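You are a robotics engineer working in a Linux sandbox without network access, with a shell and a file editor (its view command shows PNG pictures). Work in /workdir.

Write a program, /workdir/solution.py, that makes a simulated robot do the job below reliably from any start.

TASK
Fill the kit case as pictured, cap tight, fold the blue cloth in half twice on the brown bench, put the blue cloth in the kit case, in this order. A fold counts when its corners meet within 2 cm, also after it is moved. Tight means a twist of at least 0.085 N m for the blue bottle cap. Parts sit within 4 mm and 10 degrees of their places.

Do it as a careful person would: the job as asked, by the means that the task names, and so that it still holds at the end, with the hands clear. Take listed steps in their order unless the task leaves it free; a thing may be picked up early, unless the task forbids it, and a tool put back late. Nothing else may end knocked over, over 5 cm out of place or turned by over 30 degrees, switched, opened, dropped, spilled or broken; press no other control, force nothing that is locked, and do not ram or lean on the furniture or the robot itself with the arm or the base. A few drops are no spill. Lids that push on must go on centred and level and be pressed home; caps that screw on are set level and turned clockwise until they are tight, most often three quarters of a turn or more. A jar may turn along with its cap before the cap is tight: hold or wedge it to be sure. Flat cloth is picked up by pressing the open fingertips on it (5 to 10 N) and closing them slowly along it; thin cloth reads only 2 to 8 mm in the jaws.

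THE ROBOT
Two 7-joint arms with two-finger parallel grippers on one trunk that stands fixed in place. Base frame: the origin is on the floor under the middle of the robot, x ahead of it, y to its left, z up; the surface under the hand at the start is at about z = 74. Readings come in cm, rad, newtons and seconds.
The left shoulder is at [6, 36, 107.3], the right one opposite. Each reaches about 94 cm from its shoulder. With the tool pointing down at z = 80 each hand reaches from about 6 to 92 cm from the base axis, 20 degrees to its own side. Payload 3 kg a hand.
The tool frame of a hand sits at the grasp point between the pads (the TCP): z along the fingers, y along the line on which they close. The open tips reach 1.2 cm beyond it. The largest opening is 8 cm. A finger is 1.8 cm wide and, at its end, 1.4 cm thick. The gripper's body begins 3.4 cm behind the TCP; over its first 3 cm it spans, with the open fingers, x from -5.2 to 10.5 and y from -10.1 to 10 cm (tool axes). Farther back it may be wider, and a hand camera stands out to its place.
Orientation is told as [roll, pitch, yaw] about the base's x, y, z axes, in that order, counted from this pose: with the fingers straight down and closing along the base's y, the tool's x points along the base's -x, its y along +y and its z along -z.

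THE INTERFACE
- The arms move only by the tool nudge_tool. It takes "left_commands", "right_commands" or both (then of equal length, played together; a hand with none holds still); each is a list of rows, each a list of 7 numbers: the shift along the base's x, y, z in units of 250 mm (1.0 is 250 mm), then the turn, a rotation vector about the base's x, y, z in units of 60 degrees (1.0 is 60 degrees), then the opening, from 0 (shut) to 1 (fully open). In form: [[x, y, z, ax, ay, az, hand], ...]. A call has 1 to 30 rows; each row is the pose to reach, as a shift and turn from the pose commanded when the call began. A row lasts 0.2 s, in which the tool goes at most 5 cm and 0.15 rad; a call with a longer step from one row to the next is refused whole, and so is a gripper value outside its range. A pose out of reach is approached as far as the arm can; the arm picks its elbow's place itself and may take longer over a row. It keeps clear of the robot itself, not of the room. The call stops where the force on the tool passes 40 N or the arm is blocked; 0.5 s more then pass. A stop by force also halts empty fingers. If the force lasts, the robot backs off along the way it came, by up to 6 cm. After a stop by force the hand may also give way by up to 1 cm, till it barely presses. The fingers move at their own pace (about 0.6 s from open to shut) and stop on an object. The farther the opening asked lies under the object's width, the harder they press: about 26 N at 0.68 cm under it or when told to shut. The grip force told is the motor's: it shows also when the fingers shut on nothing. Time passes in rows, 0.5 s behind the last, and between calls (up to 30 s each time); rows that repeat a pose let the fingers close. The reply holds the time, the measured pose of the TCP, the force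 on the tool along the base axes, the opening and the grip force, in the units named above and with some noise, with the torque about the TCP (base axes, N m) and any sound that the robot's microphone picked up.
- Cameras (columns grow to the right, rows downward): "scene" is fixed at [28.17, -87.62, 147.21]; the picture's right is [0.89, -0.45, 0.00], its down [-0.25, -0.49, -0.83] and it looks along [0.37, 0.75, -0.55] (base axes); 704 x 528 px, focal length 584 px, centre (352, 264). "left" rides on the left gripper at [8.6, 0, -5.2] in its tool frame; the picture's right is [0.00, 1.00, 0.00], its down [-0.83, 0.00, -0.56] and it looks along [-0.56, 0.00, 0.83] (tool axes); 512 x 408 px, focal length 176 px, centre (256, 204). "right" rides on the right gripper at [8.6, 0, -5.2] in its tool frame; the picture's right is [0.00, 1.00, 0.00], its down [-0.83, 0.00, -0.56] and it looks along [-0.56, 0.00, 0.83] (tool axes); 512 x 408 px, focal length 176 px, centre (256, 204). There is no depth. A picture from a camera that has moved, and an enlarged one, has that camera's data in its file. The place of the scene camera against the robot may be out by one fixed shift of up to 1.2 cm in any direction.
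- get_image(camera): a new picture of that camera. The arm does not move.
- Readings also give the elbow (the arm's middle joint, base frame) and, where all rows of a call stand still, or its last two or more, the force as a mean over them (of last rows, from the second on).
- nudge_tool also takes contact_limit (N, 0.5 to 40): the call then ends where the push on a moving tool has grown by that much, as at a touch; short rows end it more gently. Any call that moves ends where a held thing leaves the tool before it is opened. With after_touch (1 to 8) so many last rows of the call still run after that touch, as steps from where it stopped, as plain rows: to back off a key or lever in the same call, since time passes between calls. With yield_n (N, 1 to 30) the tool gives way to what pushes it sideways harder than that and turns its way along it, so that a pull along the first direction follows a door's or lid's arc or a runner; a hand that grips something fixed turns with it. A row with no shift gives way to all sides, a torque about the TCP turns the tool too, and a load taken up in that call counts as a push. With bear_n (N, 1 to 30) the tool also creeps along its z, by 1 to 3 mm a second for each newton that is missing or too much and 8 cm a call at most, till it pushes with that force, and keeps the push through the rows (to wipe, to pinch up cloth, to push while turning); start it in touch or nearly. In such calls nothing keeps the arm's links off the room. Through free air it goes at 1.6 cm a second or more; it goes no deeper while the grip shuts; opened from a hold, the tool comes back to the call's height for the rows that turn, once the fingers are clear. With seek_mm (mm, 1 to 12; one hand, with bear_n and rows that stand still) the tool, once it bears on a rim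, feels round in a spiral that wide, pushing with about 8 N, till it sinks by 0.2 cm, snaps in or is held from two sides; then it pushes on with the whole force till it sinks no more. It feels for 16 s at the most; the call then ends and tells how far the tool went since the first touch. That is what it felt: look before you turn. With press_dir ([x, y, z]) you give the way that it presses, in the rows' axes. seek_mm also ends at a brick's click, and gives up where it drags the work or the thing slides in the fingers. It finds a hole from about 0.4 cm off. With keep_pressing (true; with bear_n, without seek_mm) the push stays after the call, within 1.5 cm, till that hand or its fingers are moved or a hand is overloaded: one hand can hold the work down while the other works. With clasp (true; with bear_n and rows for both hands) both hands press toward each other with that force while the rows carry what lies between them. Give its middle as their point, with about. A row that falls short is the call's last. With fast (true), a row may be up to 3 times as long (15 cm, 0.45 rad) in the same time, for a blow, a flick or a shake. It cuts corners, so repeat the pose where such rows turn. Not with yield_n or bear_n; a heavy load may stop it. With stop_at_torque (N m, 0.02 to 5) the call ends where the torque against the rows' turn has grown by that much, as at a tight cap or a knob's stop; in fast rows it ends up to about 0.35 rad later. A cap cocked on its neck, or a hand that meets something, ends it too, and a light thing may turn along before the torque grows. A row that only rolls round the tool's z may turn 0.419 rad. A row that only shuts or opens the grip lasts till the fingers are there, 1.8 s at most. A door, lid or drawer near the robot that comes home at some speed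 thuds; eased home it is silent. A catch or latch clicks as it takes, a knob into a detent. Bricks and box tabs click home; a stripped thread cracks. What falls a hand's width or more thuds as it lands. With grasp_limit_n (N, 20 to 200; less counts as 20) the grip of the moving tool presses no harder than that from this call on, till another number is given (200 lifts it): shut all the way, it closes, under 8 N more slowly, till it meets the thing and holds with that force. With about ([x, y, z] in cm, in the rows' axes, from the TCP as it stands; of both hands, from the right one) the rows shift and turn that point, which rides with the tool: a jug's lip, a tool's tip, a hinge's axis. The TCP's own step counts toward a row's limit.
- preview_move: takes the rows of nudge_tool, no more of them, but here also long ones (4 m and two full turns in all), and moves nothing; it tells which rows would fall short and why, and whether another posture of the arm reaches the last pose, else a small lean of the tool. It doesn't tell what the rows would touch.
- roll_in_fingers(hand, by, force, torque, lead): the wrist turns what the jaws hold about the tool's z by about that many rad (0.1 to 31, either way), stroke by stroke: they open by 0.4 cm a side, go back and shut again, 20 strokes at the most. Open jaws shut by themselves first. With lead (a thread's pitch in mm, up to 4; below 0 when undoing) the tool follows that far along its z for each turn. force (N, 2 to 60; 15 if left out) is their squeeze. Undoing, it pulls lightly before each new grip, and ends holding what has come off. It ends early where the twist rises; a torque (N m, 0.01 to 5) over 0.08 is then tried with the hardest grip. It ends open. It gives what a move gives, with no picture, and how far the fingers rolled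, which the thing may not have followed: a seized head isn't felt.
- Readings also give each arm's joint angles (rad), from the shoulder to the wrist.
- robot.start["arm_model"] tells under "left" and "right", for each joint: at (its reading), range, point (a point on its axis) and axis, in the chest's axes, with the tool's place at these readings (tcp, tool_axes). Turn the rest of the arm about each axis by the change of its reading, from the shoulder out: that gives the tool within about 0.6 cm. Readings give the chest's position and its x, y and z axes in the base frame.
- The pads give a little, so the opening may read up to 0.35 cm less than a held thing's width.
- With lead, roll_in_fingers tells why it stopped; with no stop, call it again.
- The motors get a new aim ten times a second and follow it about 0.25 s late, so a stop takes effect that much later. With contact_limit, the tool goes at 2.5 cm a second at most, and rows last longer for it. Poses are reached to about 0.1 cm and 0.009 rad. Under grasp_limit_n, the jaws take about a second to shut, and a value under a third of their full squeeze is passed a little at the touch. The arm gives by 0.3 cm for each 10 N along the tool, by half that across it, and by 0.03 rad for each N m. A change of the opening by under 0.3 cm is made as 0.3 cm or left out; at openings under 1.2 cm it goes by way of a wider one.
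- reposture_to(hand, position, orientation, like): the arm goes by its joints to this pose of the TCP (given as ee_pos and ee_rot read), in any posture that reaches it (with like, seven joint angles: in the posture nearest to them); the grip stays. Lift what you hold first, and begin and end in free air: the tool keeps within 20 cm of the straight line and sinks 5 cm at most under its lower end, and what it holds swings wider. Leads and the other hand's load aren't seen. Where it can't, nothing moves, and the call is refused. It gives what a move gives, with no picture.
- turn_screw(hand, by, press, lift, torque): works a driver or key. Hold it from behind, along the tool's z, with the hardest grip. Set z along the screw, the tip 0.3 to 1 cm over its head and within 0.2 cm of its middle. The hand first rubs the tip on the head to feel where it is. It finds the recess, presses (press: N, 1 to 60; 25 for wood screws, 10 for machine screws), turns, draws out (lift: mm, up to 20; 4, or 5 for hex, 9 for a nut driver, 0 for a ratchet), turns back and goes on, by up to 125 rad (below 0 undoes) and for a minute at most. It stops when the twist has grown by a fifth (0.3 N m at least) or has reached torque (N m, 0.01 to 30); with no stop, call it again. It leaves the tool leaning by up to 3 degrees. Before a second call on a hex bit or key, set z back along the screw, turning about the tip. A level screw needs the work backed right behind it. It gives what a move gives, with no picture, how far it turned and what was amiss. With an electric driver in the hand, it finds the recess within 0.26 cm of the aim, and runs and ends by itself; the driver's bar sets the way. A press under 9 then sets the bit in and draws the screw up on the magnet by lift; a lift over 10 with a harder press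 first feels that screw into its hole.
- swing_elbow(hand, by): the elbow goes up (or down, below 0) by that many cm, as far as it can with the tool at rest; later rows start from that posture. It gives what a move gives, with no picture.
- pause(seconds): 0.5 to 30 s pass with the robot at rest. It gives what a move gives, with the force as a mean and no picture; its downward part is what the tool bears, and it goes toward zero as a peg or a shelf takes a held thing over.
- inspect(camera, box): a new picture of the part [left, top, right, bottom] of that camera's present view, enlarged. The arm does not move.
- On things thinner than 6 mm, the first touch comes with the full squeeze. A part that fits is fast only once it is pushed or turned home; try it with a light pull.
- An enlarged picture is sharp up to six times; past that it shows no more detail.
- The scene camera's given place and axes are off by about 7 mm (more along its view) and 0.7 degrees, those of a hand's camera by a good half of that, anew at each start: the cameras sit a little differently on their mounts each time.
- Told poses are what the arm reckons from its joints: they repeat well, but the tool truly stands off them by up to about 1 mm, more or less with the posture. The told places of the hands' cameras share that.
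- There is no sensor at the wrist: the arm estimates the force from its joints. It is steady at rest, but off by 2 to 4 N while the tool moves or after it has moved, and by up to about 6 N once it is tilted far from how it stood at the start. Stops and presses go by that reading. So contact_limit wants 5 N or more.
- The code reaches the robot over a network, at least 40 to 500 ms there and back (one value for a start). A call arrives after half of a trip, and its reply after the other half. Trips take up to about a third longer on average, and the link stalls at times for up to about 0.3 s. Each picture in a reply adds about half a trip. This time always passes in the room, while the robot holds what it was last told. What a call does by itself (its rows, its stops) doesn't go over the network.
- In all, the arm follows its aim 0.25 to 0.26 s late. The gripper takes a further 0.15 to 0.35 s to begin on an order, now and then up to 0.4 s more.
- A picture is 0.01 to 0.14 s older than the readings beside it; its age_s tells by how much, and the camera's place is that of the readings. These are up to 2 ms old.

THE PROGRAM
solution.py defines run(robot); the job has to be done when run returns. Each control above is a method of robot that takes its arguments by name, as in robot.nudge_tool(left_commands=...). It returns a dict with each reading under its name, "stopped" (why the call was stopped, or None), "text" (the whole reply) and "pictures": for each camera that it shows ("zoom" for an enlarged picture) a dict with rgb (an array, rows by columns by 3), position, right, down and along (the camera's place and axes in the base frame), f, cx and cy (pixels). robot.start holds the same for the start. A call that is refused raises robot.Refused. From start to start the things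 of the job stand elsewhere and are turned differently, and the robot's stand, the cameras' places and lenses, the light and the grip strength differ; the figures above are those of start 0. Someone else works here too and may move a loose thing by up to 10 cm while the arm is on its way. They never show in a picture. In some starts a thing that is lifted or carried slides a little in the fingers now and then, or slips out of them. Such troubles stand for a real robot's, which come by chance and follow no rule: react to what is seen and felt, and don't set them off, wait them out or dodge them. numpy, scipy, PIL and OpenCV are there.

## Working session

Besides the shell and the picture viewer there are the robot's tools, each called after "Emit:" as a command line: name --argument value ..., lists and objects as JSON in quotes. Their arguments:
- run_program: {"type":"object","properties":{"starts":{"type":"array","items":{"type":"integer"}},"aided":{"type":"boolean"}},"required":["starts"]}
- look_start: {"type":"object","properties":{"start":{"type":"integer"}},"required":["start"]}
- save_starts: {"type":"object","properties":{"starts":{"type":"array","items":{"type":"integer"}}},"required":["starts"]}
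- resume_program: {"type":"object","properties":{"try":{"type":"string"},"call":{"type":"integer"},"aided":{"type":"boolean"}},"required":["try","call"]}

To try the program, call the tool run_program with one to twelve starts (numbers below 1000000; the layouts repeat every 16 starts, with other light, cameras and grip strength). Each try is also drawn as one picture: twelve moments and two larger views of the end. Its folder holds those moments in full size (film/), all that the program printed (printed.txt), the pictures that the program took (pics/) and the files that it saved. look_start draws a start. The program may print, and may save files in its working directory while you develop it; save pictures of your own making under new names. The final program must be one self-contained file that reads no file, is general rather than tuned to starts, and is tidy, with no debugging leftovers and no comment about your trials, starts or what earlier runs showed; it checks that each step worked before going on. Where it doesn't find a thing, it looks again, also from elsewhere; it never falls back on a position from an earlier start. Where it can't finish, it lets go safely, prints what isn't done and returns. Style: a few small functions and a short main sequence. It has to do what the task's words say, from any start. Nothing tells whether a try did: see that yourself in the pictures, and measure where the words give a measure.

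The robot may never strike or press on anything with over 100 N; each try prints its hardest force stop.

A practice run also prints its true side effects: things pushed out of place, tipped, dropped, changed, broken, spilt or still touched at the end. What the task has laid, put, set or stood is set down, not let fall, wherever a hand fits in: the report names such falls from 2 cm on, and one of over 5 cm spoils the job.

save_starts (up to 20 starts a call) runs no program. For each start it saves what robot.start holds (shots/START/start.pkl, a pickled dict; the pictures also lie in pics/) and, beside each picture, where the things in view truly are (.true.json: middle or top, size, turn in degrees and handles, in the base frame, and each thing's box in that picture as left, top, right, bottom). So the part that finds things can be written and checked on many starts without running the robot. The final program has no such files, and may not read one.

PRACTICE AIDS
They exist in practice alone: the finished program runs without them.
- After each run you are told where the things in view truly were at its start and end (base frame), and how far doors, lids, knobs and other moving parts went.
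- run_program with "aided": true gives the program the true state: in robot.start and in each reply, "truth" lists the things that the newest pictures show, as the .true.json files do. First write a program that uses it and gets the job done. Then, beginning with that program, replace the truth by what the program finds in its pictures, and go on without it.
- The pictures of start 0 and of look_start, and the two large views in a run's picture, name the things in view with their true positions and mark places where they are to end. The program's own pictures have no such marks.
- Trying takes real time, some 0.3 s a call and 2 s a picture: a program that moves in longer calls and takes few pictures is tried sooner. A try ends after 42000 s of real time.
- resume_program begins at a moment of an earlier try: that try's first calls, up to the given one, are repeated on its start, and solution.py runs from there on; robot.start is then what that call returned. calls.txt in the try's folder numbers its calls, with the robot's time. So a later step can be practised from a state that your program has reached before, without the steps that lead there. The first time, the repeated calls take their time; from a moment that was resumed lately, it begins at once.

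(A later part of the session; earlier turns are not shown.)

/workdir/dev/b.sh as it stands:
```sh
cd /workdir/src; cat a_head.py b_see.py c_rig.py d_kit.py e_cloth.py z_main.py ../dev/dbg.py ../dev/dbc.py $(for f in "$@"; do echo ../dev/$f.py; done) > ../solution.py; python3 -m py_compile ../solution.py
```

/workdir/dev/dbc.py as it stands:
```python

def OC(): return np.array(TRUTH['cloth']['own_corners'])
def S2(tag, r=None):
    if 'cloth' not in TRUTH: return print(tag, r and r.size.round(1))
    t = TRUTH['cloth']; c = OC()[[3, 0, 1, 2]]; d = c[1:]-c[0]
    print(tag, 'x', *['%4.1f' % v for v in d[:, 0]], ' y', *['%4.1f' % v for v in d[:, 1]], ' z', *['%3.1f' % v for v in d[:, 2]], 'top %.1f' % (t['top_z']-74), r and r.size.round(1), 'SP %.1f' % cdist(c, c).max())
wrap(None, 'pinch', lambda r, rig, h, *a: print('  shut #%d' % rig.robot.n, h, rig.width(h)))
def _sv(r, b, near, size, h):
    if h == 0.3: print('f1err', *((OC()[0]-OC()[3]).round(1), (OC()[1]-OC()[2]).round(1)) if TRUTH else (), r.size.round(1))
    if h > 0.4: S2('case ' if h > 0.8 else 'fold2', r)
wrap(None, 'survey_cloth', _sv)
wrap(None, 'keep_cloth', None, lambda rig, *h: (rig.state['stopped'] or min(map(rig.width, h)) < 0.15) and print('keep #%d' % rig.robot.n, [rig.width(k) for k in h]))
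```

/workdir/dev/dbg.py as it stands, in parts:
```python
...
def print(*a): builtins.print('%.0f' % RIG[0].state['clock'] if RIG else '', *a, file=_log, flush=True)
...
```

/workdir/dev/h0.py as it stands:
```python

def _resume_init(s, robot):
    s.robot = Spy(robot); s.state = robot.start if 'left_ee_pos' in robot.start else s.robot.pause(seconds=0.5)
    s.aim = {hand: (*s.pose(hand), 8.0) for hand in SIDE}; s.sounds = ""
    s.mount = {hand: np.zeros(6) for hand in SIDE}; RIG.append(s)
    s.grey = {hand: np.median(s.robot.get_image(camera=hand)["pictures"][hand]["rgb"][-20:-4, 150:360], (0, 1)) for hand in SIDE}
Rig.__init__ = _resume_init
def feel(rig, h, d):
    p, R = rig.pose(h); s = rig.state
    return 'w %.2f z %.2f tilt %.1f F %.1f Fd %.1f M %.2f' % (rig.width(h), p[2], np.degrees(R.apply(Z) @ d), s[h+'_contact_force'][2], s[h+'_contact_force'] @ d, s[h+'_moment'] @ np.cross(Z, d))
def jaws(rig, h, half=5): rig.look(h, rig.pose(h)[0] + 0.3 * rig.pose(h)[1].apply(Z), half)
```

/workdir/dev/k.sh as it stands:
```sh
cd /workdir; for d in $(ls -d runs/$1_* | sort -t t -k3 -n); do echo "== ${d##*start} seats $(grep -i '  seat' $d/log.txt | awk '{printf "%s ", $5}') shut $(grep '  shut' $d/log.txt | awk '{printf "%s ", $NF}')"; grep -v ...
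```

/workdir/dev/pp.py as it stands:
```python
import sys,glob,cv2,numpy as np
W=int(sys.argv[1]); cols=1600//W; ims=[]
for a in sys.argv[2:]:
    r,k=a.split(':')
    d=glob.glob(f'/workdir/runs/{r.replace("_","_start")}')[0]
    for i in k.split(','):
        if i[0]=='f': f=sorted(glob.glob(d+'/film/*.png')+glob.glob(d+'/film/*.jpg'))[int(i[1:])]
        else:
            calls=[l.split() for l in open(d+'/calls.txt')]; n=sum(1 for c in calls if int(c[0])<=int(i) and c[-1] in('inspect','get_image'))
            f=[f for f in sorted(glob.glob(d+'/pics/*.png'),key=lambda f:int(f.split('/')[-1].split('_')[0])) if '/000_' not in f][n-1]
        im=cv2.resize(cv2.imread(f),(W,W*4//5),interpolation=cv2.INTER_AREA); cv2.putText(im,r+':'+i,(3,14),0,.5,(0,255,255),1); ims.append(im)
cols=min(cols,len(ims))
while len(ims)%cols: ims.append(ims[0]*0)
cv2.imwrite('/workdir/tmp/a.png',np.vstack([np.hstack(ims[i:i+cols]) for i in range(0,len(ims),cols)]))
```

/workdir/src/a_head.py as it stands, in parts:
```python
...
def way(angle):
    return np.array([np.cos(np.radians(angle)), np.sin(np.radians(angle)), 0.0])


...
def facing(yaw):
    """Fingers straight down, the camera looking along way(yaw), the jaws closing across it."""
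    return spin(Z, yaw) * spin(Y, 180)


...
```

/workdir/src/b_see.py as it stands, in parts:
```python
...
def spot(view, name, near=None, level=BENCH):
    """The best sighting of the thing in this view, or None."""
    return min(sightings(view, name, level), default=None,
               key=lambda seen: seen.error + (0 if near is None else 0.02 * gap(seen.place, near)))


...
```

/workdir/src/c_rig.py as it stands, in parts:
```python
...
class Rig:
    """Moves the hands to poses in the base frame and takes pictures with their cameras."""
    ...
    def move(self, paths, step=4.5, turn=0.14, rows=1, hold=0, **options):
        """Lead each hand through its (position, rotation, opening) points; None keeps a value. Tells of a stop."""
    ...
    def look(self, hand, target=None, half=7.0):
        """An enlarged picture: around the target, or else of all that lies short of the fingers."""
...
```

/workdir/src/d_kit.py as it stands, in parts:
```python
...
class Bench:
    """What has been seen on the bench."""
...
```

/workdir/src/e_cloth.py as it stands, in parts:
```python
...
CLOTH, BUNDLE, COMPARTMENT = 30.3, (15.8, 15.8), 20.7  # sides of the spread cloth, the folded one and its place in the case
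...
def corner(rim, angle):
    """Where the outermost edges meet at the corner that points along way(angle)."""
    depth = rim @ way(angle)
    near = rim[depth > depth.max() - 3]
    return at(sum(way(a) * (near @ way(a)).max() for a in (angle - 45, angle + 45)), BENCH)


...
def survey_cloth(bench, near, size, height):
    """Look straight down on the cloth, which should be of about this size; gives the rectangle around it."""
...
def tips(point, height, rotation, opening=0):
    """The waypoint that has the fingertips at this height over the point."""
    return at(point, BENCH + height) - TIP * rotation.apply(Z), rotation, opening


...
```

Emit:
run_program --starts '[240,241,242,243,245,246,247,248,250,251,252,254]' --aided true

```text
start 240: the program ran to its end; ended at 247 s after 112 calls; force stops 0; side effects: none; picture: runs/068_start240/film.png
truly, at the start (base frame, cm): silver dip bottle middle [71.6, 45.4, 77.6], turned 162.0 degrees; red polish pot middle [42.6, 40.7, 76.1], turned 57.0 degrees; round brush middle [70.7, 36.9, 79.2], turned 89.0 degrees; blue bottle cap middle [42.3, 31.1, 74.8], turned 29.0 degrees; white pot lid middle [52.5, 33.1, 74.5], turned 79.0 degrees; blue cloth middle [51.8, 6.5, 74.0], its own corners [[35.5, 21.6, 74.1], [36.8, -8.7, 74.1], [67.1, -8.0, 74.1], [65.9, 22.3, 74.1]], 100% lying open; brown bench top [64.0, 8.0, 74.0], turned -90.0 degrees; kit case top [46.0, -22.0, 74.4], turned -90.0 degrees; care kit leaflet middle [84.4, -3.9, 87.3], turned -85.0 degrees; kit case middle [49.0, -22.0, 75.5], turned -90.0 degrees
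truly, at the end (base frame, cm): red polish pot middle [42.6, 40.7, 76.1], turned 57.0 degrees; blue bottle cap middle [42.3, 31.1, 74.8], turned 29.0 degrees; white pot lid middle [52.5, 33.1, 74.5], turned 79.0 degrees; blue cloth middle [46.4, -22.4, 75.1], its own corners [[38.8, -15.4, 74.6], [39.3, -15.3, 75.3], [39.2, -16.8, 75.3], [39.8, -15.3, 74.5]], 24% lying open; brown bench top [64.0, 8.0, 74.0], turned -90.0 degrees; kit case top [46.0, -22.0, 74.4], turned -90.0 degrees; kit case middle [49.0, -22.0, 75.5], turned -90.0 degrees; care kit leaflet middle [84.4, -3.9, 87.3], turned -85.0 degrees; brush block middle [70.7, 36.9, 75.2], turned -91.0 degrees

start 241: the program ran to its end; ended at 240 s after 110 calls; force stops 0; side effects: none; picture: runs/068_start241/film.png
truly, at the start (base frame, cm): silver dip bottle middle [55.4, 30.1, 77.6], turned 78.0 degrees; red polish pot middle [65.5, 22.0, 76.1], turned 85.0 degrees; round brush middle [71.9, 18.4, 79.2], turned 70.0 degrees; blue bottle cap middle [52.2, 22.5, 74.8], turned 43.0 degrees; white pot lid middle [76.3, 31.2, 74.5], turned -166.0 degrees; blue cloth middle [60.6, -1.2, 74.0], its own corners [[44.3, 13.9, 74.1], [45.5, -16.3, 74.1], [75.9, -15.7, 74.1], [74.7, 14.5, 74.1]], 100% lying open; brown bench top [79.0, -2.0, 74.0], turned -90.0 degrees; kit case top [61.0, -32.0, 74.4], turned -90.0 degrees; kit case middle [64.0, -32.0, 75.5], turned -90.0 degrees; brush block middle [71.9, 18.4, 75.2], turned -110.0 degrees; care kit leaflet middle [99.2, -2.7, 87.3], turned -89.0 degrees
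truly, at the end (base frame, cm): silver dip bottle middle [55.4, 30.1, 77.6], turned 78.0 degrees; red polish pot middle [65.5, 22.0, 76.1], turned 85.0 degrees; round brush middle [71.9, 18.4, 79.2], turned 70.0 degrees; blue bottle cap middle [52.2, 22.5, 74.8], turned 43.0 degrees; white pot lid middle [76.3, 31.2, 74.5], turned -166.0 degrees; blue cloth middle [61.5, -33.8, 75.3], its own corners [[54.6, -26.7, 74.8], [54.8, -26.8, 75.0], [54.2, -28.1, 75.2], [54.5, -26.8, 74.5]], 23% lying open; brown bench top [79.0, -2.0, 74.0], turned -90.0 degrees; kit case top [61.0, -32.0, 74.4], turned -90.0 degrees; kit case middle [64.0, -32.0, 75.5], turned -90.0 degrees

start 242: the program ran to its end; ended at 214 s after 100 calls; force stops 1, the hardest at 70 N; side effects: none; picture: runs/068_start242/film.png
truly, at the start (base frame, cm): silver dip bottle middle [42.5, 35.9, 77.6], turned 15.0 degrees; red polish pot middle [39.1, 20.5, 76.1], turned -105.0 degrees; round brush middle [58.3, 29.7, 79.2], turned 72.0 degrees; blue bottle cap middle [45.2, 17.8, 74.8], turned 147.0 degrees; white pot lid middle [51.2, 25.2, 74.5], turned -174.0 degrees; blue cloth middle [47.2, -3.1, 74.0], its own corners [[30.1, 11.1, 74.1], [33.0, -19.0, 74.1], [63.3, -16.7, 74.1], [60.4, 13.4, 74.1]], 100% lying open; brown bench top [59.0, -2.0, 74.0], turned -90.0 degrees; kit case top [41.0, -32.0, 74.4], turned -90.0 degrees; care kit leaflet middle [77.1, 8.0, 87.3], turned -101.0 degrees; kit case middle [44.0, -32.0, 75.5], turned -90.0 degrees; brush block middle [58.3, 29.7, 75.2], turned -108.0 degrees
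truly, at the end (base frame, cm): silver dip bottle middle [42.5, 35.9, 77.6], turned 15.0 degrees; red polish pot middle [39.1, 20.5, 76.1], turned -105.0 degrees; round brush middle [58.3, 29.7, 79.2], turned 72.0 degrees; blue bottle cap middle [45.2, 17.8, 74.8], turned 147.0 degrees; white pot lid middle [51.2, 25.2, 74.5], turned -174.0 degrees; blue cloth middle [41.1, -32.3, 75.3], its own corners [[34.0, -25.9, 74.8], [34.0, -25.0, 75.2], [33.8, -26.3, 75.2], [34.3, -25.6, 74.5]], 23% lying open; brown bench top [59.0, -2.0, 74.0], turned -90.0 degrees; kit case top [41.0, -32.0, 74.4], turned -90.0 degrees; kit case middle [44.0, -32.0, 75.5], turned -90.0 degrees; brush block middle [58.3, 29.7, 75.2], turned -108.0 degrees

start 243: the program ran to its end; ended at 266 s after 118 calls; force stops 0; side effects: none; picture: runs/068_start243/film.png
truly, at the start (base frame, cm): silver dip bottle middle [39.7, 26.0, 77.6], turned 147.0 degrees; red polish pot middle [69.7, 16.2, 76.2], turned 85.0 degrees; round brush middle [51.9, 34.2, 79.2], turned 119.0 degrees; blue bottle cap middle [64.9, 40.7, 74.8], turned 70.0 degrees; white pot lid middle [40.7, 39.1, 74.5], turned 68.0 degrees; blue cloth middle [57.2, 5.3, 74.0], its own corners [[40.7, 20.2, 74.1], [42.4, -10.1, 74.1], [72.7, -9.0, 74.1], [71.1, 21.2, 74.1]], 100% lying open; brown bench top [64.0, 3.0, 74.0], turned -90.0 degrees; kit case top [46.0, -27.0, 74.4], turned -90.0 degrees; brush block middle [51.9, 34.2, 75.2], turned -61.0 degrees; kit case middle [49.0, -27.0, 75.5], turned -90.0 degrees; care kit leaflet middle [83.7, -9.0, 87.3], turned -94.0 degrees
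truly, at the end (base frame, cm): silver dip bottle middle [39.7, 26.0, 77.6], turned 147.0 degrees; red polish pot middle [62.7, 13.2, 76.1], turned 84.0 degrees; round brush middle [51.9, 34.2, 79.2], turned 119.0 degrees; blue bottle cap middle [64.9, 40.7, 74.8], turned 70.0 degrees; white pot lid middle [40.7, 39.1, 74.5], turned 68.0 degrees; blue cloth middle [46.2, -26.4, 75.3], its own corners [[39.1, -19.5, 75.0], [39.0, -19.6, 75.5], [38.9, -21.0, 75.5], [39.2, -19.7, 74.5]], 24% lying open; brown bench top [64.0, 3.0, 74.0], turned -90.0 degrees; kit case top [46.0, -27.0, 74.4], turned -90.0 degrees; kit case middle [49.0, -27.0, 75.5], turned -90.0 degrees; brush block middle [51.9, 34.2, 75.2], turned -61.0 degrees; care kit leaflet middle [83.7, -9.0, 87.3], turned -94.0 degrees

start 245: the program ran to its end; ended at 227 s after 102 calls; force stops 0; side effects: none; picture: runs/068_start245/film.png
truly, at the start (base frame, cm): silver dip bottle middle [51.9, 21.6, 77.6], turned 180.0 degrees; red polish pot middle [71.7, 29.1, 76.1], turned -112.0 degrees; round brush middle [54.9, 28.2, 79.2], turned 83.0 degrees; blue bottle cap middle [68.2, 20.0, 74.8], turned -161.0 degrees; white pot lid middle [49.5, 36.3, 74.5], turned -71.0 degrees; blue cloth middle [60.0, -1.9, 74.0], its own corners [[43.7, 13.2, 74.1], [45.0, -17.1, 74.1], [75.3, -16.3, 74.1], [74.1, 13.9, 74.1]], 100% lying open; brown bench top [69.0, -2.0, 74.0], turned -90.0 degrees; kit case top [51.0, -32.0, 74.4], turned -90.0 degrees; brush block middle [54.9, 28.2, 75.2], turned -97.0 degrees; kit case middle [54.0, -32.0, 75.5], turned -90.0 degrees; care kit leaflet middle [88.3, 3.5, 87.3], turned -96.0 degrees
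truly, at the end (base frame, cm): silver dip bottle middle [51.9, 21.6, 77.6], turned 180.0 degrees; red polish pot middle [71.7, 29.1, 76.1], turned -112.0 degrees; round brush middle [54.9, 28.2, 79.2], turned 83.0 degrees; blue bottle cap middle [68.2, 20.0, 74.8], turned -161.0 degrees; white pot lid middle [49.5, 36.3, 74.5], turned -71.0 degrees; blue cloth middle [51.5, -32.0, 75.2], its own corners [[44.4, -25.0, 74.9], [44.8, -25.0, 75.3], [44.1, -26.2, 75.4], [44.2, -25.0, 74.5]], 24% lying open; brown bench top [69.0, -2.0, 74.0], turned -90.0 degrees; kit case top [51.0, -32.0, 74.4], turned -90.0 degrees; kit case middle [54.0, -32.0, 75.5], turned -90.0 degrees; brush block middle [54.9, 28.2, 75.2], turned -97.0 degrees

start 246: the program ran to its end; ended at 257 s after 116 calls; force stops 1, the hardest at 48 N; side effects: none; picture: runs/068_start246/film.png
truly, at the start (base frame, cm): silver dip bottle middle [42.4, 17.3, 77.6], turned 95.0 degrees; red polish pot middle [47.6, 25.9, 76.1], turned 19.0 degrees; round brush middle [65.8, 28.7, 79.2], turned 113.0 degrees; blue bottle cap middle [33.7, 19.5, 74.8], turned 112.0 degrees; white pot lid middle [74.8, 17.6, 74.5], turned -156.0 degrees; blue cloth middle [42.4, -1.1, 74.0], its own corners [[26.3, 14.2, 74.1], [27.1, -16.1, 74.1], [57.5, -15.8, 74.1], [56.7, 14.4, 74.1]], 100% lying open; brown bench top [59.0, -2.0, 74.0], turned -90.0 degrees; kit case top [41.0, -32.0, 74.4], turned -90.0 degrees; care kit leaflet middle [77.3, -9.7, 87.3], turned -85.0 degrees; brush block middle [65.8, 28.7, 75.2], turned -67.0 degrees; kit case middle [44.0, -32.0, 75.5], turned -90.0 degrees
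truly, at the end (base frame, cm): silver dip bottle middle [42.4, 17.3, 77.6], turned 94.0 degrees; red polish pot middle [47.6, 25.9, 76.1], turned 19.0 degrees; round brush middle [65.8, 28.7, 79.2], turned 113.0 degrees; blue bottle cap middle [33.7, 19.5, 74.8], turned 112.0 degrees; white pot lid middle [74.8, 17.6, 74.5], turned -156.0 degrees; blue cloth middle [41.4, -31.7, 75.3], its own corners [[34.8, -24.6, 74.8], [34.9, -24.9, 74.9], [33.8, -26.3, 75.2], [34.2, -24.8, 74.5]], 24% lying open; brown bench top [59.0, -2.0, 74.0], turned -90.0 degrees; kit case top [41.0, -32.0, 74.4], turned -90.0 degrees; kit case middle [44.0, -32.0, 75.5], turned -90.0 degrees; care kit leaflet middle [77.3, -9.7, 87.3], turned -85.0 degrees; brush block middle [65.8, 28.7, 75.2], turned -67.0 degrees

start 247: the program ran to its end; ended at 282 s after 116 calls; force stops 0; side effects: none; picture: runs/068_start247/film.png
truly, at the start (base frame, cm): silver dip bottle middle [37.9, 48.3, 77.6], turned 138.0 degrees; red polish pot middle [33.7, 35.4, 76.1], turned 39.0 degrees; round brush middle [58.9, 23.6, 79.2], turned 81.0 degrees; blue bottle cap middle [48.4, 21.5, 74.8], turned -63.0 degrees; white pot lid middle [31.5, 24.8, 74.5], turned -101.0 degrees; blue cloth middle [36.0, 3.5, 74.0], its own corners [[19.7, 18.6, 74.1], [20.9, -11.6, 74.1], [51.3, -11.0, 74.1], [50.1, 19.2, 74.1]], 100% lying open; brown bench top [54.0, 3.0, 74.0], turned -90.0 degrees; kit case top [36.0, -27.0, 74.4], turned -90.0 degrees; care kit leaflet middle [76.8, -5.4, 87.3], turned -91.0 degrees; brush block middle [58.9, 23.6, 75.2], turned -99.0 degrees; kit case middle [39.0, -27.0, 75.5], turned -90.0 degrees
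truly, at the end (base frame, cm): silver dip bottle middle [37.9, 48.3, 77.6], turned 138.0 degrees; red polish pot middle [33.7, 35.4, 76.1], turned 39.0 degrees; round brush middle [58.9, 23.6, 79.2], turned 81.0 degrees; blue bottle cap middle [48.4, 21.5, 74.8], turned -63.0 degrees; white pot lid middle [31.5, 24.8, 74.5], turned -101.0 degrees; blue cloth middle [36.1, -27.1, 75.2], its own corners [[28.4, -20.3, 74.5], [29.2, -19.9, 75.4], [29.4, -21.4, 75.2], [29.2, -20.3, 74.5]], 23% lying open; brown bench top [54.0, 3.0, 74.0], turned -90.0 degrees; kit case top [36.0, -27.0, 74.4], turned -90.0 degrees; kit case middle [39.0, -27.0, 75.5], turned -90.0 degrees; care kit leaflet middle [76.8, -5.4, 87.3], turned -91.0 degrees

start 248: the program ran to its end; ended at 249 s after 106 calls; force stops 0; side effects: none; picture: runs/068_start248/film.png
truly, at the start (base frame, cm): silver dip bottle middle [47.5, 26.4, 77.6], turned -97.0 degrees; red polish pot middle [53.3, 19.0, 76.1], turned 121.0 degrees; round brush middle [74.3, 18.1, 79.2], turned 71.0 degrees; blue bottle cap middle [42.1, 16.7, 74.8], turned 82.0 degrees; white pot lid middle [69.8, 35.3, 74.5], turned 95.0 degrees; blue cloth middle [56.9, -2.9, 74.0], its own corners [[41.0, 12.6, 74.1], [41.5, -17.7, 74.1], [71.9, -17.8, 74.1], [71.4, 12.5, 74.1]], 100% lying open; brown bench top [69.0, -2.0, 74.0], turned -90.0 degrees; kit case top [51.0, -32.0, 74.4], turned -90.0 degrees; kit case middle [54.0, -32.0, 75.5], turned -90.0 degrees; care kit leaflet middle [87.7, -13.6, 87.3], turned -102.0 degrees; brush block middle [74.3, 18.1, 75.2], turned -109.0 degrees
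truly, at the end (base frame, cm): silver dip bottle middle [47.5, 26.4, 77.6], turned -97.0 degrees; red polish pot middle [53.3, 19.0, 76.1], turned 121.0 degrees; round brush middle [74.3, 18.1, 79.2], turned 71.0 degrees; blue bottle cap middle [42.1, 16.7, 74.8], turned 82.0 degrees; white pot lid middle [69.8, 35.3, 74.5], turned 95.0 degrees; blue cloth middle [50.8, -32.2, 75.3], its own corners [[43.2, -26.0, 74.6], [43.8, -24.6, 75.4], [44.3, -25.8, 75.1], [44.0, -26.1, 74.5]], 24% lying open; brown bench top [69.0, -2.0, 74.0], turned -90.0 degrees; kit case top [51.0, -32.0, 74.4], turned -90.0 degrees; kit case middle [54.0, -32.0, 75.5], turned -90.0 degrees; care kit leaflet middle [87.7, -13.6, 87.3], turned -102.0 degrees

start 250: the program ran to its end; ended at 237 s after 110 calls; force stops 0; side effects: none; picture: runs/068_start250/film.png
truly, at the start (base frame, cm): silver dip bottle middle [39.0, 36.7, 77.6], turned -144.0 degrees; red polish pot middle [48.9, 32.5, 76.1], turned -74.0 degrees; round brush middle [51.5, 39.3, 79.2], turned 96.0 degrees; blue bottle cap middle [42.9, 53.5, 74.8], turned 52.0 degrees; white pot lid middle [35.7, 28.6, 74.5], turned -115.0 degrees; blue cloth middle [53.0, 6.7, 74.0], its own corners [[36.9, 22.0, 74.1], [37.7, -8.2, 74.1], [68.1, -8.0, 74.1], [67.3, 22.2, 74.1]], 100% lying open; brown bench top [64.0, 8.0, 74.0], turned -90.0 degrees; kit case top [46.0, -22.0, 74.4], turned -90.0 degrees; brush block middle [51.5, 39.3, 75.2], turned -84.0 degrees; kit case middle [49.0, -22.0, 75.5], turned -90.0 degrees
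truly, at the end (base frame, cm): silver dip bottle middle [39.0, 36.7, 77.6], turned -144.0 degrees; red polish pot middle [48.9, 32.5, 76.1], turned -74.0 degrees; round brush middle [51.5, 39.3, 79.2], turned 96.0 degrees; blue bottle cap middle [42.9, 53.5, 74.8], turned 52.0 degrees; white pot lid middle [35.7, 28.6, 74.5], turned -115.0 degrees; blue cloth middle [46.7, -22.2, 75.3], its own corners [[39.4, -15.4, 74.6], [40.2, -15.2, 74.9], [39.2, -16.7, 75.3], [39.6, -15.4, 74.5]], 23% lying open; brown bench top [64.0, 8.0, 74.0], turned -90.0 degrees; kit case top [46.0, -22.0, 74.4], turned -90.0 degrees; kit case middle [49.0, -22.0, 75.5], turned -90.0 degrees; brush block middle [51.5, 39.3, 75.2], turned -84.0 degrees

start 251: the program ran to its end; ended at 235 s after 102 calls; force stops 0; side effects: none; picture: runs/068_start251/film.png
truly, at the start (base frame, cm): silver dip bottle middle [42.0, 29.3, 77.6], turned -95.0 degrees; red polish pot middle [34.4, 24.6, 76.1], turned -80.0 degrees; round brush middle [64.6, 17.7, 79.2], turned 72.0 degrees; blue bottle cap middle [47.8, 33.0, 74.8], turned 84.0 degrees; white pot lid middle [54.4, 28.5, 74.5], turned -67.0 degrees; blue cloth middle [46.6, -3.7, 74.0], its own corners [[29.9, 10.9, 74.1], [32.0, -19.3, 74.1], [62.3, -17.8, 74.1], [60.2, 12.4, 74.1]], 100% lying open; brown bench top [59.0, -2.0, 74.0], turned -90.0 degrees; kit case top [41.0, -32.0, 74.4], turned -90.0 degrees; brush block middle [64.6, 17.7, 75.2], turned -108.0 degrees; kit case middle [44.0, -32.0, 75.5], turned -90.0 degrees; care kit leaflet middle [78.2, -11.0, 87.3], turned -97.0 degrees
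truly, at the end (base frame, cm): silver dip bottle middle [42.0, 29.3, 77.6], turned -95.0 degrees; red polish pot middle [34.4, 24.6, 76.1], turned -80.0 degrees; round brush middle [64.6, 17.7, 79.2], turned 72.0 degrees; blue bottle cap middle [47.8, 33.0, 74.8], turned 84.0 degrees; white pot lid middle [54.4, 28.5, 74.5], turned -67.0 degrees; blue cloth middle [41.1, -31.7, 75.2], its own corners [[33.6, -25.0, 74.5], [34.1, -24.8, 75.4], [34.4, -26.0, 75.2], [34.5, -24.8, 74.5]], 22% lying open; brown bench top [59.0, -2.0, 74.0], turned -90.0 degrees; kit case top [41.0, -32.0, 74.4], turned -90.0 degrees; kit case middle [44.0, -32.0, 75.5], turned -90.0 degrees; care kit leaflet middle [78.2, -11.0, 87.3], turned -97.0 degrees

start 252: the program ran to its end; ended at 223 s after 108 calls; force stops 0; side effects: none; picture: runs/068_start252/film.png
truly, at the start (base frame, cm): silver dip bottle middle [64.6, 27.9, 77.6], turned -18.0 degrees; red polish pot middle [48.7, 21.5, 76.1], turned 161.0 degrees; round brush middle [70.7, 20.5, 79.2], turned 67.0 degrees; blue bottle cap middle [58.5, 32.6, 74.8], turned -101.0 degrees; white pot lid middle [44.9, 28.4, 74.5], turned -148.0 degrees; blue cloth middle [49.7, -7.0, 74.0], its own corners [[31.3, 5.4, 74.1], [37.2, -24.3, 74.1], [67.1, -18.9, 74.1], [61.2, 10.8, 74.1]], 100% lying open; brown bench top [64.0, -7.0, 74.0], turned -90.0 degrees; kit case top [46.0, -37.0, 74.4], turned -90.0 degrees; brush block middle [70.7, 20.5, 75.2], turned -113.0 degrees; kit case middle [49.0, -37.0, 75.5], turned -90.0 degrees; care kit leaflet middle [84.4, -12.3, 87.3], turned -87.0 degrees
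truly, at the end (base frame, cm): silver dip bottle middle [64.6, 27.9, 77.6], turned -18.0 degrees; red polish pot middle [48.7, 21.5, 76.1], turned 161.0 degrees; round brush middle [70.7, 20.5, 79.2], turned 67.0 degrees; blue bottle cap middle [58.5, 32.6, 74.8], turned -101.0 degrees; white pot lid middle [44.9, 28.4, 74.5], turned -148.0 degrees; blue cloth middle [45.9, -36.3, 75.2], its own corners [[40.3, -28.0, 75.2], [39.2, -29.6, 75.5], [39.6, -30.2, 75.4], [39.7, -28.0, 74.7]], 23% lying open; brown bench top [64.0, -7.0, 74.0], turned -90.0 degrees; kit case top [46.0, -37.0, 74.4], turned -90.0 degrees; kit case middle [49.0, -37.0, 75.5], turned -90.0 degrees; care kit leaflet middle [84.4, -12.3, 87.3], turned -87.0 degrees

start 254: the program ran to its end; ended at 217 s after 101 calls; force stops 0; side effects: none; picture: runs/068_start254/film.png
truly, at the start (base frame, cm): silver dip bottle middle [62.7, 29.0, 77.6], turned -15.0 degrees; red polish pot middle [58.5, 36.8, 76.1], turned 177.0 degrees; round brush middle [51.0, 27.1, 79.2], turned 98.0 degrees; blue bottle cap middle [31.4, 29.9, 74.8], turned -59.0 degrees; white pot lid middle [40.1, 24.7, 74.5], turned -43.0 degrees; blue cloth middle [43.3, 0.8, 74.0], its own corners [[28.4, 17.2, 74.1], [27.0, -13.0, 74.1], [57.3, -15.0, 74.1], [58.7, 15.3, 74.1]], 100% lying open; brown bench top [54.0, -2.0, 74.0], turned -90.0 degrees; kit case top [36.0, -32.0, 74.4], turned -90.0 degrees; care kit leaflet middle [70.1, -4.0, 87.3], turned -90.0 degrees; brush block middle [51.0, 27.1, 75.2], turned -82.0 degrees; kit case middle [39.0, -32.0, 75.5], turned -90.0 degrees
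truly, at the end (base frame, cm): silver dip bottle middle [62.7, 29.0, 77.6], turned -15.0 degrees; red polish pot middle [58.5, 36.8, 76.1], turned 177.0 degrees; round brush middle [51.0, 27.1, 79.2], turned 98.0 degrees; blue bottle cap middle [31.4, 29.9, 74.8], turned -59.0 degrees; white pot lid middle [40.1, 24.7, 74.5], turned -43.0 degrees; blue cloth middle [36.3, -31.8, 75.3], its own corners [[29.2, -24.8, 74.6], [29.4, -24.9, 75.1], [29.1, -26.1, 75.2], [29.6, -24.8, 74.5]], 23% lying open; brown bench top [54.0, -2.0, 74.0], turned -90.0 degrees; kit case top [36.0, -32.0, 74.4], turned -90.0 degrees; kit case middle [39.0, -32.0, 75.5], turned -90.0 degrees; brush block middle [51.0, 27.1, 75.2], turned -82.0 degrees; care kit leaflet middle [70.1, -4.0, 87.3], turned -90.0 degrees
```

```bash
cd /workdir && sh dev/k.sh 068
```

```text
== 240 seats  shut 0.24 0.22 0.35 0.32 
f1err [-0.4  0.   0.1] [0.2 0.6 0.1] [15.6 31.2]
fold2 x -0.4 -0.3  0.0  y  0.2  0.7  0.1  z 0.1 0.8 0.8 top 2.6 [15.9 15.9] SP 1.1
fold2 x -0.4 -0.3 -0.1  y  0.2  0.7  0.1  z 0.1 0.7 0.8 top 2.7 [15.8 15.8] SP 1.0
case  x -1.0 -0.5 -0.6  y -0.1  0.0 -1.5  z 0.1 0.8 0.8 top 4.4 [15.1 15.5] SP 1.8
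== 241 seats  shut 0.22 0.22 0.33 0.37 
f1err [1.  0.3 0.2] [0.5 0.8 0.1] [15.9 30.9]
fold2 x  0.7  0.0  0.1  y  0.2  0.0 -0.3  z 0.0 1.1 1.1 top 3.6 [16.  16.1] SP 1.3
fold2 x  0.6 -0.1  0.0  y  0.3  0.0 -0.3  z 0.0 0.7 0.8 top 3.6 [16.  16.1] SP 1.2
case  x  0.1  0.3 -0.3  y  0.1  0.0 -1.3  z 0.3 0.5 0.7 top 4.7 [15.2 15.1] SP 1.5
== 242 seats  shut 0.22 0.18 0.41 0.44 
f1err [0.2 0.  0.9] [0.3 0.7 0.2] [15.8 31.3]
STOP #77 stopped in row 13 (left hand): the force on the tool passed its limit at 70 N (the readings are from after the stop); the commande
fold2 x  0.3  0.1  0.1  y  0.2  1.3  0.8  z 0.6 0.8 1.0 top 2.9 [16.3 16. ] SP 1.5
fold2 x  0.2 -0.1  0.0  y  0.3  1.3  0.8  z 0.3 0.6 0.7 top 2.9 [16.1 16.1] SP 1.4
case  x -0.3 -0.3 -0.5  y -0.3  0.6 -0.7  z 0.3 0.7 0.7 top 4.6 [15.3 15.5] SP 1.3
== 243 seats  shut 0.21 0.17 0.45 0.42 
f1err [0.  0.2 0.8] [0.2 0.9 0.1] [15.6 31. ]
fold2 x  0.1 -0.3 -0.2  y  0.4  0.2 -0.2  z 0.8 1.6 1.6 top 3.1 [15.7 16.2] SP 1.6
fold2 x  0.2 -0.5 -0.4  y  0.5  0.3 -0.1  z 0.3 0.8 0.9 top 3.1 [15.7 16.2] SP 1.0
case  x -0.1 -0.2 -0.3  y  0.2  0.1 -1.3  z 0.5 1.0 1.0 top 4.7 [15.2 15.2] SP 1.7
== 245 seats  shut 0.22 0.19 0.22 0.32 
f1err [1.1 0.3 0.8] [1.  1.  0.2] [16.4 31.1]
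fold2 x  1.3  0.9  0.3  y  0.5  0.6  0.0  z 0.7 1.6 1.8 top 3.9 [16.6 15.7] SP 1.9
fold2 x  1.3  0.8  0.2  y  0.6  0.7  0.1  z 0.3 0.7 0.9 top 3.9 [16.6 15.6] SP 1.5
case  x  0.2  0.6 -0.1  y  0.0  0.0 -1.2  z 0.4 0.8 0.9 top 4.5 [15.5 15.2] SP 1.5
== 246 seats  shut 0.28 0.12 0.2 0.45 0.38 
f1err [1.1 0.3 0.9] [0.8 1.3 0.4] [16.1 31. ]
STOP #93 stopped in row 13 (left hand): the force on the tool passed its limit at 48 N (the readings are from after the stop); the commande
fold2 x  1.2  0.9  0.2  y  0.4  0.3 -0.2  z 0.7 0.6 1.0 top 3.4 [16.4 16. ] SP 1.4
fold2 x  1.2  0.8  0.1  y  0.4  0.4 -0.2  z 0.4 0.4 0.4 top 3.3 [16.5 15.9] SP 1.3
case  x  0.6  0.7 -0.4  y  0.2 -0.1 -1.5  z 0.3 0.4 0.7 top 4.8 [15.5 15.4] SP 2.0
== 247 seats  shut 0.22 0.22 1.11 0.35 
f1err [-0.3  0.1  0. ] [-0.3  0.8  0. ] [15.4 31.1]
fold2 x -0.5 -0.6  0.0  y  0.3  0.1 -0.4  z 0.0 1.1 0.9 top 2.9 [15.4 15.9] SP 1.3
fold2 x -0.5 -0.6  0.0  y  0.3  0.2 -0.4  z 0.1 0.9 0.7 top 2.9 [15.5 15.8] SP 1.1
case  x -0.8  0.0  0.2  y  0.0  0.4 -1.1  z 0.0 0.9 0.7 top 4.6 [15.3 14.9] SP 1.6
== 248 seats  shut 0.2 0.24 0.48 0.36 
f1err [-0.7  0.2  0. ] [-0.4  0.8  0. ] [15.5 31.5]
fold2 x -0.8 -0.5  0.0  y  0.3  1.2  0.6  z 0.0 1.1 0.8 top 3.2 [15.9 16.1] SP 1.7
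fold2 x -0.8 -0.6 -0.1  y  0.3  1.2  0.5  z 0.1 0.9 0.7 top 3.2 [15.8 16. ] SP 1.6
case  x -0.8 -0.2  0.3  y  0.1  1.5  0.3  z 0.1 0.9 0.6 top 4.4 [14.9 15.8] SP 1.8
== 250 seats  shut 0.23 0.21 0.35 0.35 
f1err [ 0.2 -0.2  0.1] [1.1 0.4 0.3] [15.9 30.9]
fold2 x  0.0  0.7  0.0  y -0.1  0.6 -0.3  z 0.1 0.9 1.0 top 3.5 [16.  16.1] SP 1.3
fold2 x  0.0  0.6  0.0  y -0.1  0.6 -0.3  z 0.1 0.7 0.9 top 3.5 [16.  16.1] SP 1.1
case  x -0.2  0.6 -0.4  y  0.0  0.2 -1.3  z 0.1 0.4 0.8 top 4.9 [15.2 14.9] SP 1.8
== 251 seats  shut 0.21 0.23 0.38 0.46 
f1err [-0.6  0.   0.1] [-0.7  0.8  0. ] [15.3 31.4]
fold2 x -0.8 -0.5  0.3  y  0.1  0.3 -0.2  z 0.0 1.3 0.9 top 2.9 [15.4 15.6] SP 1.5
fold2 x -0.8 -0.6  0.3  y  0.1  0.4 -0.2  z 0.0 1.0 0.5 top 2.9 [15.5 15.6] SP 1.2
case  x -0.9 -0.4 -0.1  y -0.2  0.0 -1.2  z 0.0 0.9 0.7 top 4.8 [15.2 14.9] SP 1.5
== 252 seats  shut 0.22 0.0 0.22 0.4 0.43 
search #33 brush [ 1.05 -0.13]
f1err [ 0.5 -0.1  1.1] [0.3 0.8 0.2] [15.9 31.1]
fold2 x  0.6  0.0  0.3  y -0.1 -0.1 -0.6  z 1.1 1.4 1.4 top 4.1 [15.5 15.4] SP 1.6
fold2 x  0.2 -0.1  0.2  y  0.0 -0.1 -0.6  z 0.6 0.8 0.9 top 4.1 [15.6 15.4] SP 1.1
case  x  0.6 -0.5 -0.1  y  0.0 -1.6 -2.2  z 0.5 0.8 0.7 top 4.6 [15.1 15.8] SP 2.3
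== 254 seats  shut 0.21 0.24 0.36 0.36 
f1err [0.6 0.1 0.1] [0.4 0.9 0.1] [15.9 30.8]
fold2 x  0.2  0.0  0.1  y  0.3  0.6  0.2  z 0.0 0.5 0.7 top 3.9 [16.1 16.3] SP 0.8
fold2 x  0.2  0.0  0.0  y  0.3  0.6  0.2  z 0.0 0.5 0.6 top 3.8 [16.2 16.1] SP 0.8
case  x -0.4 -0.2 -0.5  y  0.0 -0.1 -1.3  z 0.1 0.6 0.7 top 4.7 [15.8 15. ] SP 1.6
```

```bash
cd /workdir && cat runs/068_start242/log.txt | cut -c1-250; sed -n 66,82p runs/068_start242/calls.txt | tr '\n' ';'; ls runs/068_start242/film; python3 dev/pp.py 400 068_242:f8,f9,79,100 068_252:90,100,108,f10
```

```text
76   shut #42 right 0.22
93   shut #50 left 0.18
124 f1err [0.2 0.  0.9] [0.3 0.7 0.2] [15.8 31.3]
150   shut #75 left 0.41
153 STOP #77 stopped in row 13 (left hand): the force on the tool passed its limit at 70 N (the readings are from after the stop); the commande
171 fold2 x  0.3  0.1  0.1  y  0.2  1.3  0.8  z 0.6 0.8 1.0 top 2.9 [16.3 16. ] SP 1.5
184 fold2 x  0.2 -0.1  0.0  y  0.3  1.3  0.8  z 0.3 0.6 0.7 top 2.9 [16.1 16.1] SP 1.4
198   shut #94 right 0.44
214 case  x -0.3 -0.3 -0.5  y -0.3  0.6 -0.7  z 0.3 0.7 0.7 top 4.6 [15.3 15.5] SP 1.3
66 133.4 s inspect;67 136.5 s nudge_tool;68 136.6 s inspect;69 138.7 s nudge_tool;70 138.8 s inspect;71 140.1 s nudge_tool;72 142.6 s nudge_tool;73 145.1 s nudge_tool;74 148.7 s nudge_tool;75 150.0 s nudge_tool;76 153.2 s nudge_tool;77 156.7 s nudge_tool;78 158.6 s nudge_tool;79 161.6 s nudge_tool;80 165.9 s nudge_tool;81 171.1 s nudge_tool;82 171.2 s inspect;00_0s.png
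01_19s.png
02_31s.png
03_50s.png
04_65s.png
05_87s.png
06_98s.png
07_118s.png
08_133s.png
09_162s.png
10_184s.png
11_214s.png
```

View /workdir/tmp/a.png

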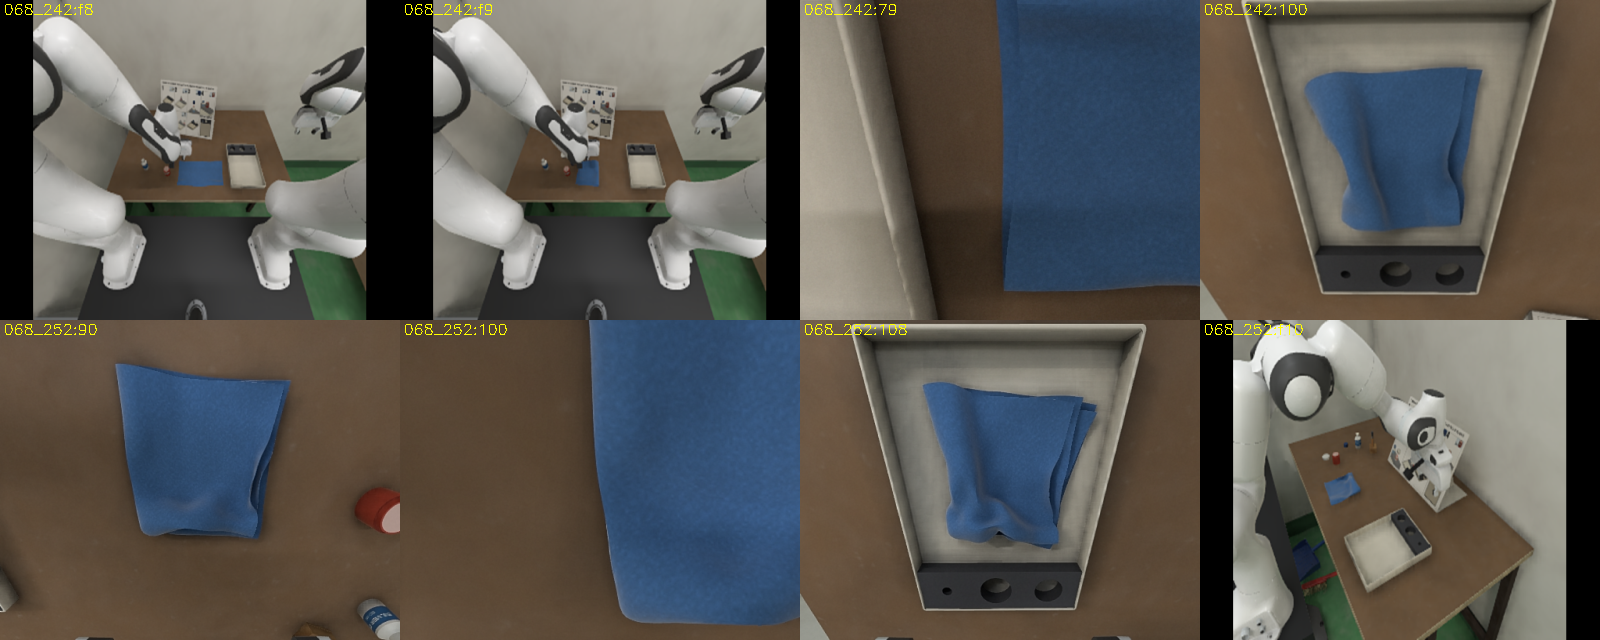

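```bash
cd /workdir && sed -i 's|np.median(s.robot.get_image(camera=hand)\["pictures"\]\[hand\]\["rgb"\]\[-20:-4, 150:360\], (0, 1))|neutral(s.robot.get_image(camera=hand)["pictures"][hand]["rgb"])|' dev/h0.py && cat > dev/h4.py <<'EOF'

def run(robot):
    rig = Rig(robot); bench = Bench(rig); bench.foam = spot(rig.look('right'), 'foam')
    b = survey_cloth(bench, bench.foam.place - 13.35 * X, BUNDLE, 0.9)
    for h in (0.9, 0.6, 0.4):
        u, v = way(b.yaw), way(b.yaw + 90); p = corner(b.rim, b.yaw + 135) + 2.5 * u - 5 * v; R = facing(b.yaw)
        rig.move({'right': [tips(p, 0.4 + k, R) for k in (7, 5, 4, 3, 2, 1.3, h + .2, h)]}, hold=2)
        F = rig.state['right_contact_force']
        rig.move({'right': [tips(p + v, 0.4 + h, R)] * 2 + [tips(p + v, 1.4 + h, R)]}, step=.25)
        print('h', h, F)
        b = survey_cloth(bench, b.middle, BUNDLE, 0.9)
EOF
sh dev/b.sh h0 h4
```

```text
(no output)
```

Emit:
resume_program --try "068_start252" --call 108 --aided true

```text
start 252: the program ran to its end; ended at 250 s after 17 calls; force stops 0; side effects: none; picture: runs/069_start252/film.png
truly, at the start (base frame, cm): silver dip bottle middle [64.6, 27.9, 77.6], turned -18.0 degrees; red polish pot middle [48.7, 21.5, 76.1], turned 161.0 degrees; round brush middle [70.7, 20.5, 79.2], turned 67.0 degrees; blue bottle cap middle [58.5, 32.6, 74.8], turned -101.0 degrees; white pot lid middle [44.9, 28.4, 74.5], turned -148.0 degrees; blue cloth middle [49.7, -7.0, 74.0], its own corners [[31.3, 5.4, 74.1], [37.2, -24.3, 74.1], [67.1, -18.9, 74.1], [61.2, 10.8, 74.1]], 100% lying open; brown bench top [64.0, -7.0, 74.0], turned -90.0 degrees; kit case top [46.0, -37.0, 74.4], turned -90.0 degrees; brush block middle [70.7, 20.5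, 75.2], turned -113.0 degrees; kit case middle [49.0, -37.0, 75.5], turned -90.0 degrees; care kit leaflet middle [84.4, -12.3, 87.3], turned -87.0 degrees
truly, at the end (base frame, cm): silver dip bottle middle [64.6, 27.9, 77.6], turned -18.0 degrees; red polish pot middle [48.7, 21.5, 76.1], turned 161.0 degrees; round brush middle [70.7, 20.5, 79.2], turned 67.0 degrees; blue bottle cap middle [58.5, 32.6, 74.8], turned -101.0 degrees; white pot lid middle [44.9, 28.4, 74.5], turned -148.0 degrees; blue cloth middle [45.9, -36.1, 75.2], its own corners [[40.4, -27.7, 74.9], [39.4, -29.2, 75.3], [39.7, -29.4, 75.4], [39.9, -27.8, 74.6]], 24% lying open; brown bench top [64.0, -7.0, 74.0], turned -90.0 degrees; kit case top [46.0, -37.0, 74.4], turned -90.0 degrees; kit case middle [49.0, -37.0, 75.5], turned -90.0 degrees; care kit leaflet middle [84.4, -12.3, 87.3], turned -87.0 degrees
```

Emit:
resume_program --try "068_start246" --call 116 --aided true

```text
start 246: the program ran to its end; ended at 289 s after 17 calls; force stops 1, the hardest at 48 N; side effects: none; picture: runs/070_start246/film.png
truly, at the start (base frame, cm): silver dip bottle middle [42.4, 17.3, 77.6], turned 95.0 degrees; red polish pot middle [47.6, 25.9, 76.1], turned 19.0 degrees; round brush middle [65.8, 28.7, 79.2], turned 113.0 degrees; blue bottle cap middle [33.7, 19.5, 74.8], turned 112.0 degrees; white pot lid middle [74.8, 17.6, 74.5], turned -156.0 degrees; blue cloth middle [42.4, -1.1, 74.0], its own corners [[26.3, 14.2, 74.1], [27.1, -16.1, 74.1], [57.5, -15.8, 74.1], [56.7, 14.4, 74.1]], 100% lying open; brown bench top [59.0, -2.0, 74.0], turned -90.0 degrees; kit case top [41.0, -32.0, 74.4], turned -90.0 degrees; care kit leaflet middle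 [77.3, -9.7, 87.3], turned -85.0 degrees; brush block middle [65.8, 28.7, 75.2], turned -67.0 degrees; kit case middle [44.0, -32.0, 75.5], turned -90.0 degrees
truly, at the end (base frame, cm): silver dip bottle middle [42.4, 17.3, 77.6], turned 94.0 degrees; red polish pot middle [47.6, 25.9, 76.1], turned 19.0 degrees; round brush middle [65.8, 28.7, 79.2], turned 113.0 degrees; blue bottle cap middle [33.7, 19.5, 74.8], turned 112.0 degrees; white pot lid middle [74.8, 17.6, 74.5], turned -156.0 degrees; blue cloth middle [41.4, -31.2, 75.2], its own corners [[35.0, -23.6, 74.8], [35.0, -23.9, 74.8], [33.8, -25.3, 75.2], [34.5, -23.8, 74.5]], 24% lying open; brown bench top [59.0, -2.0, 74.0], turned -90.0 degrees; kit case top [41.0, -32.0, 74.4], turned -90.0 degrees; kit case middle [44.0, -32.0, 75.5], turned -90.0 degrees; care kit leaflet middle [77.3, -9.7, 87.3], turned -85.0 degrees; brush block middle [65.8, 28.7, 75.2], turned -67.0 degrees
```

```bash
cd /workdir && sh dev/k.sh 069; sh dev/k.sh 070
```

```text
== 252 seats  shut 
case  x  0.6 -0.5 -0.1  y  0.0 -1.6 -2.2  z 0.5 0.8 0.7 top 4.6 [14.9 15.6] SP 2.3
h 0.9 [-0.1, -0.7, -0.6]
case  x  0.6 -0.5 -0.1  y  0.0 -1.6 -2.2  z 0.5 0.8 0.7 top 4.6 [14.9 15.7] SP 2.3
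h 0.6 [0.0, -0.4, -0.9]
case  x  0.6 -0.5 -0.1  y  0.0 -1.6 -2.2  z 0.5 0.8 0.7 top 4.6 [14.9 15.6] SP 2.3
h 0.4 [0.2, 0.6, -1.1]
case  x  0.5 -0.5 -0.2  y  0.1 -1.4 -1.6  z 0.3 0.7 0.8 top 4.4 [14.8 15.3] SP 1.9
== 246 seats  shut 
case  x  0.6  0.7 -0.4  y  0.2 -0.1 -1.5  z 0.3 0.4 0.7 top 4.8 [15.1 15.1] SP 2.0
h 0.9 [-0.6, 0.4, 0.0]
case  x  0.6  0.7 -0.4  y  0.2 -0.1 -1.5  z 0.3 0.4 0.7 top 4.8 [15.2 15.1] SP 2.0
h 0.6 [-1.1, 0.9, 1.1]
case  x  0.6  0.6 -0.4  y  0.2  0.0 -1.4  z 0.3 0.4 0.7 top 4.8 [15.1 15. ] SP 1.9
h 0.4 [-0.3, 0.3, 0.7]
case  x  0.5  0.5 -0.7  y  0.2 -0.1 -1.5  z 0.3 0.3 0.7 top 4.5 [15.2 15.2] SP 2.1
```

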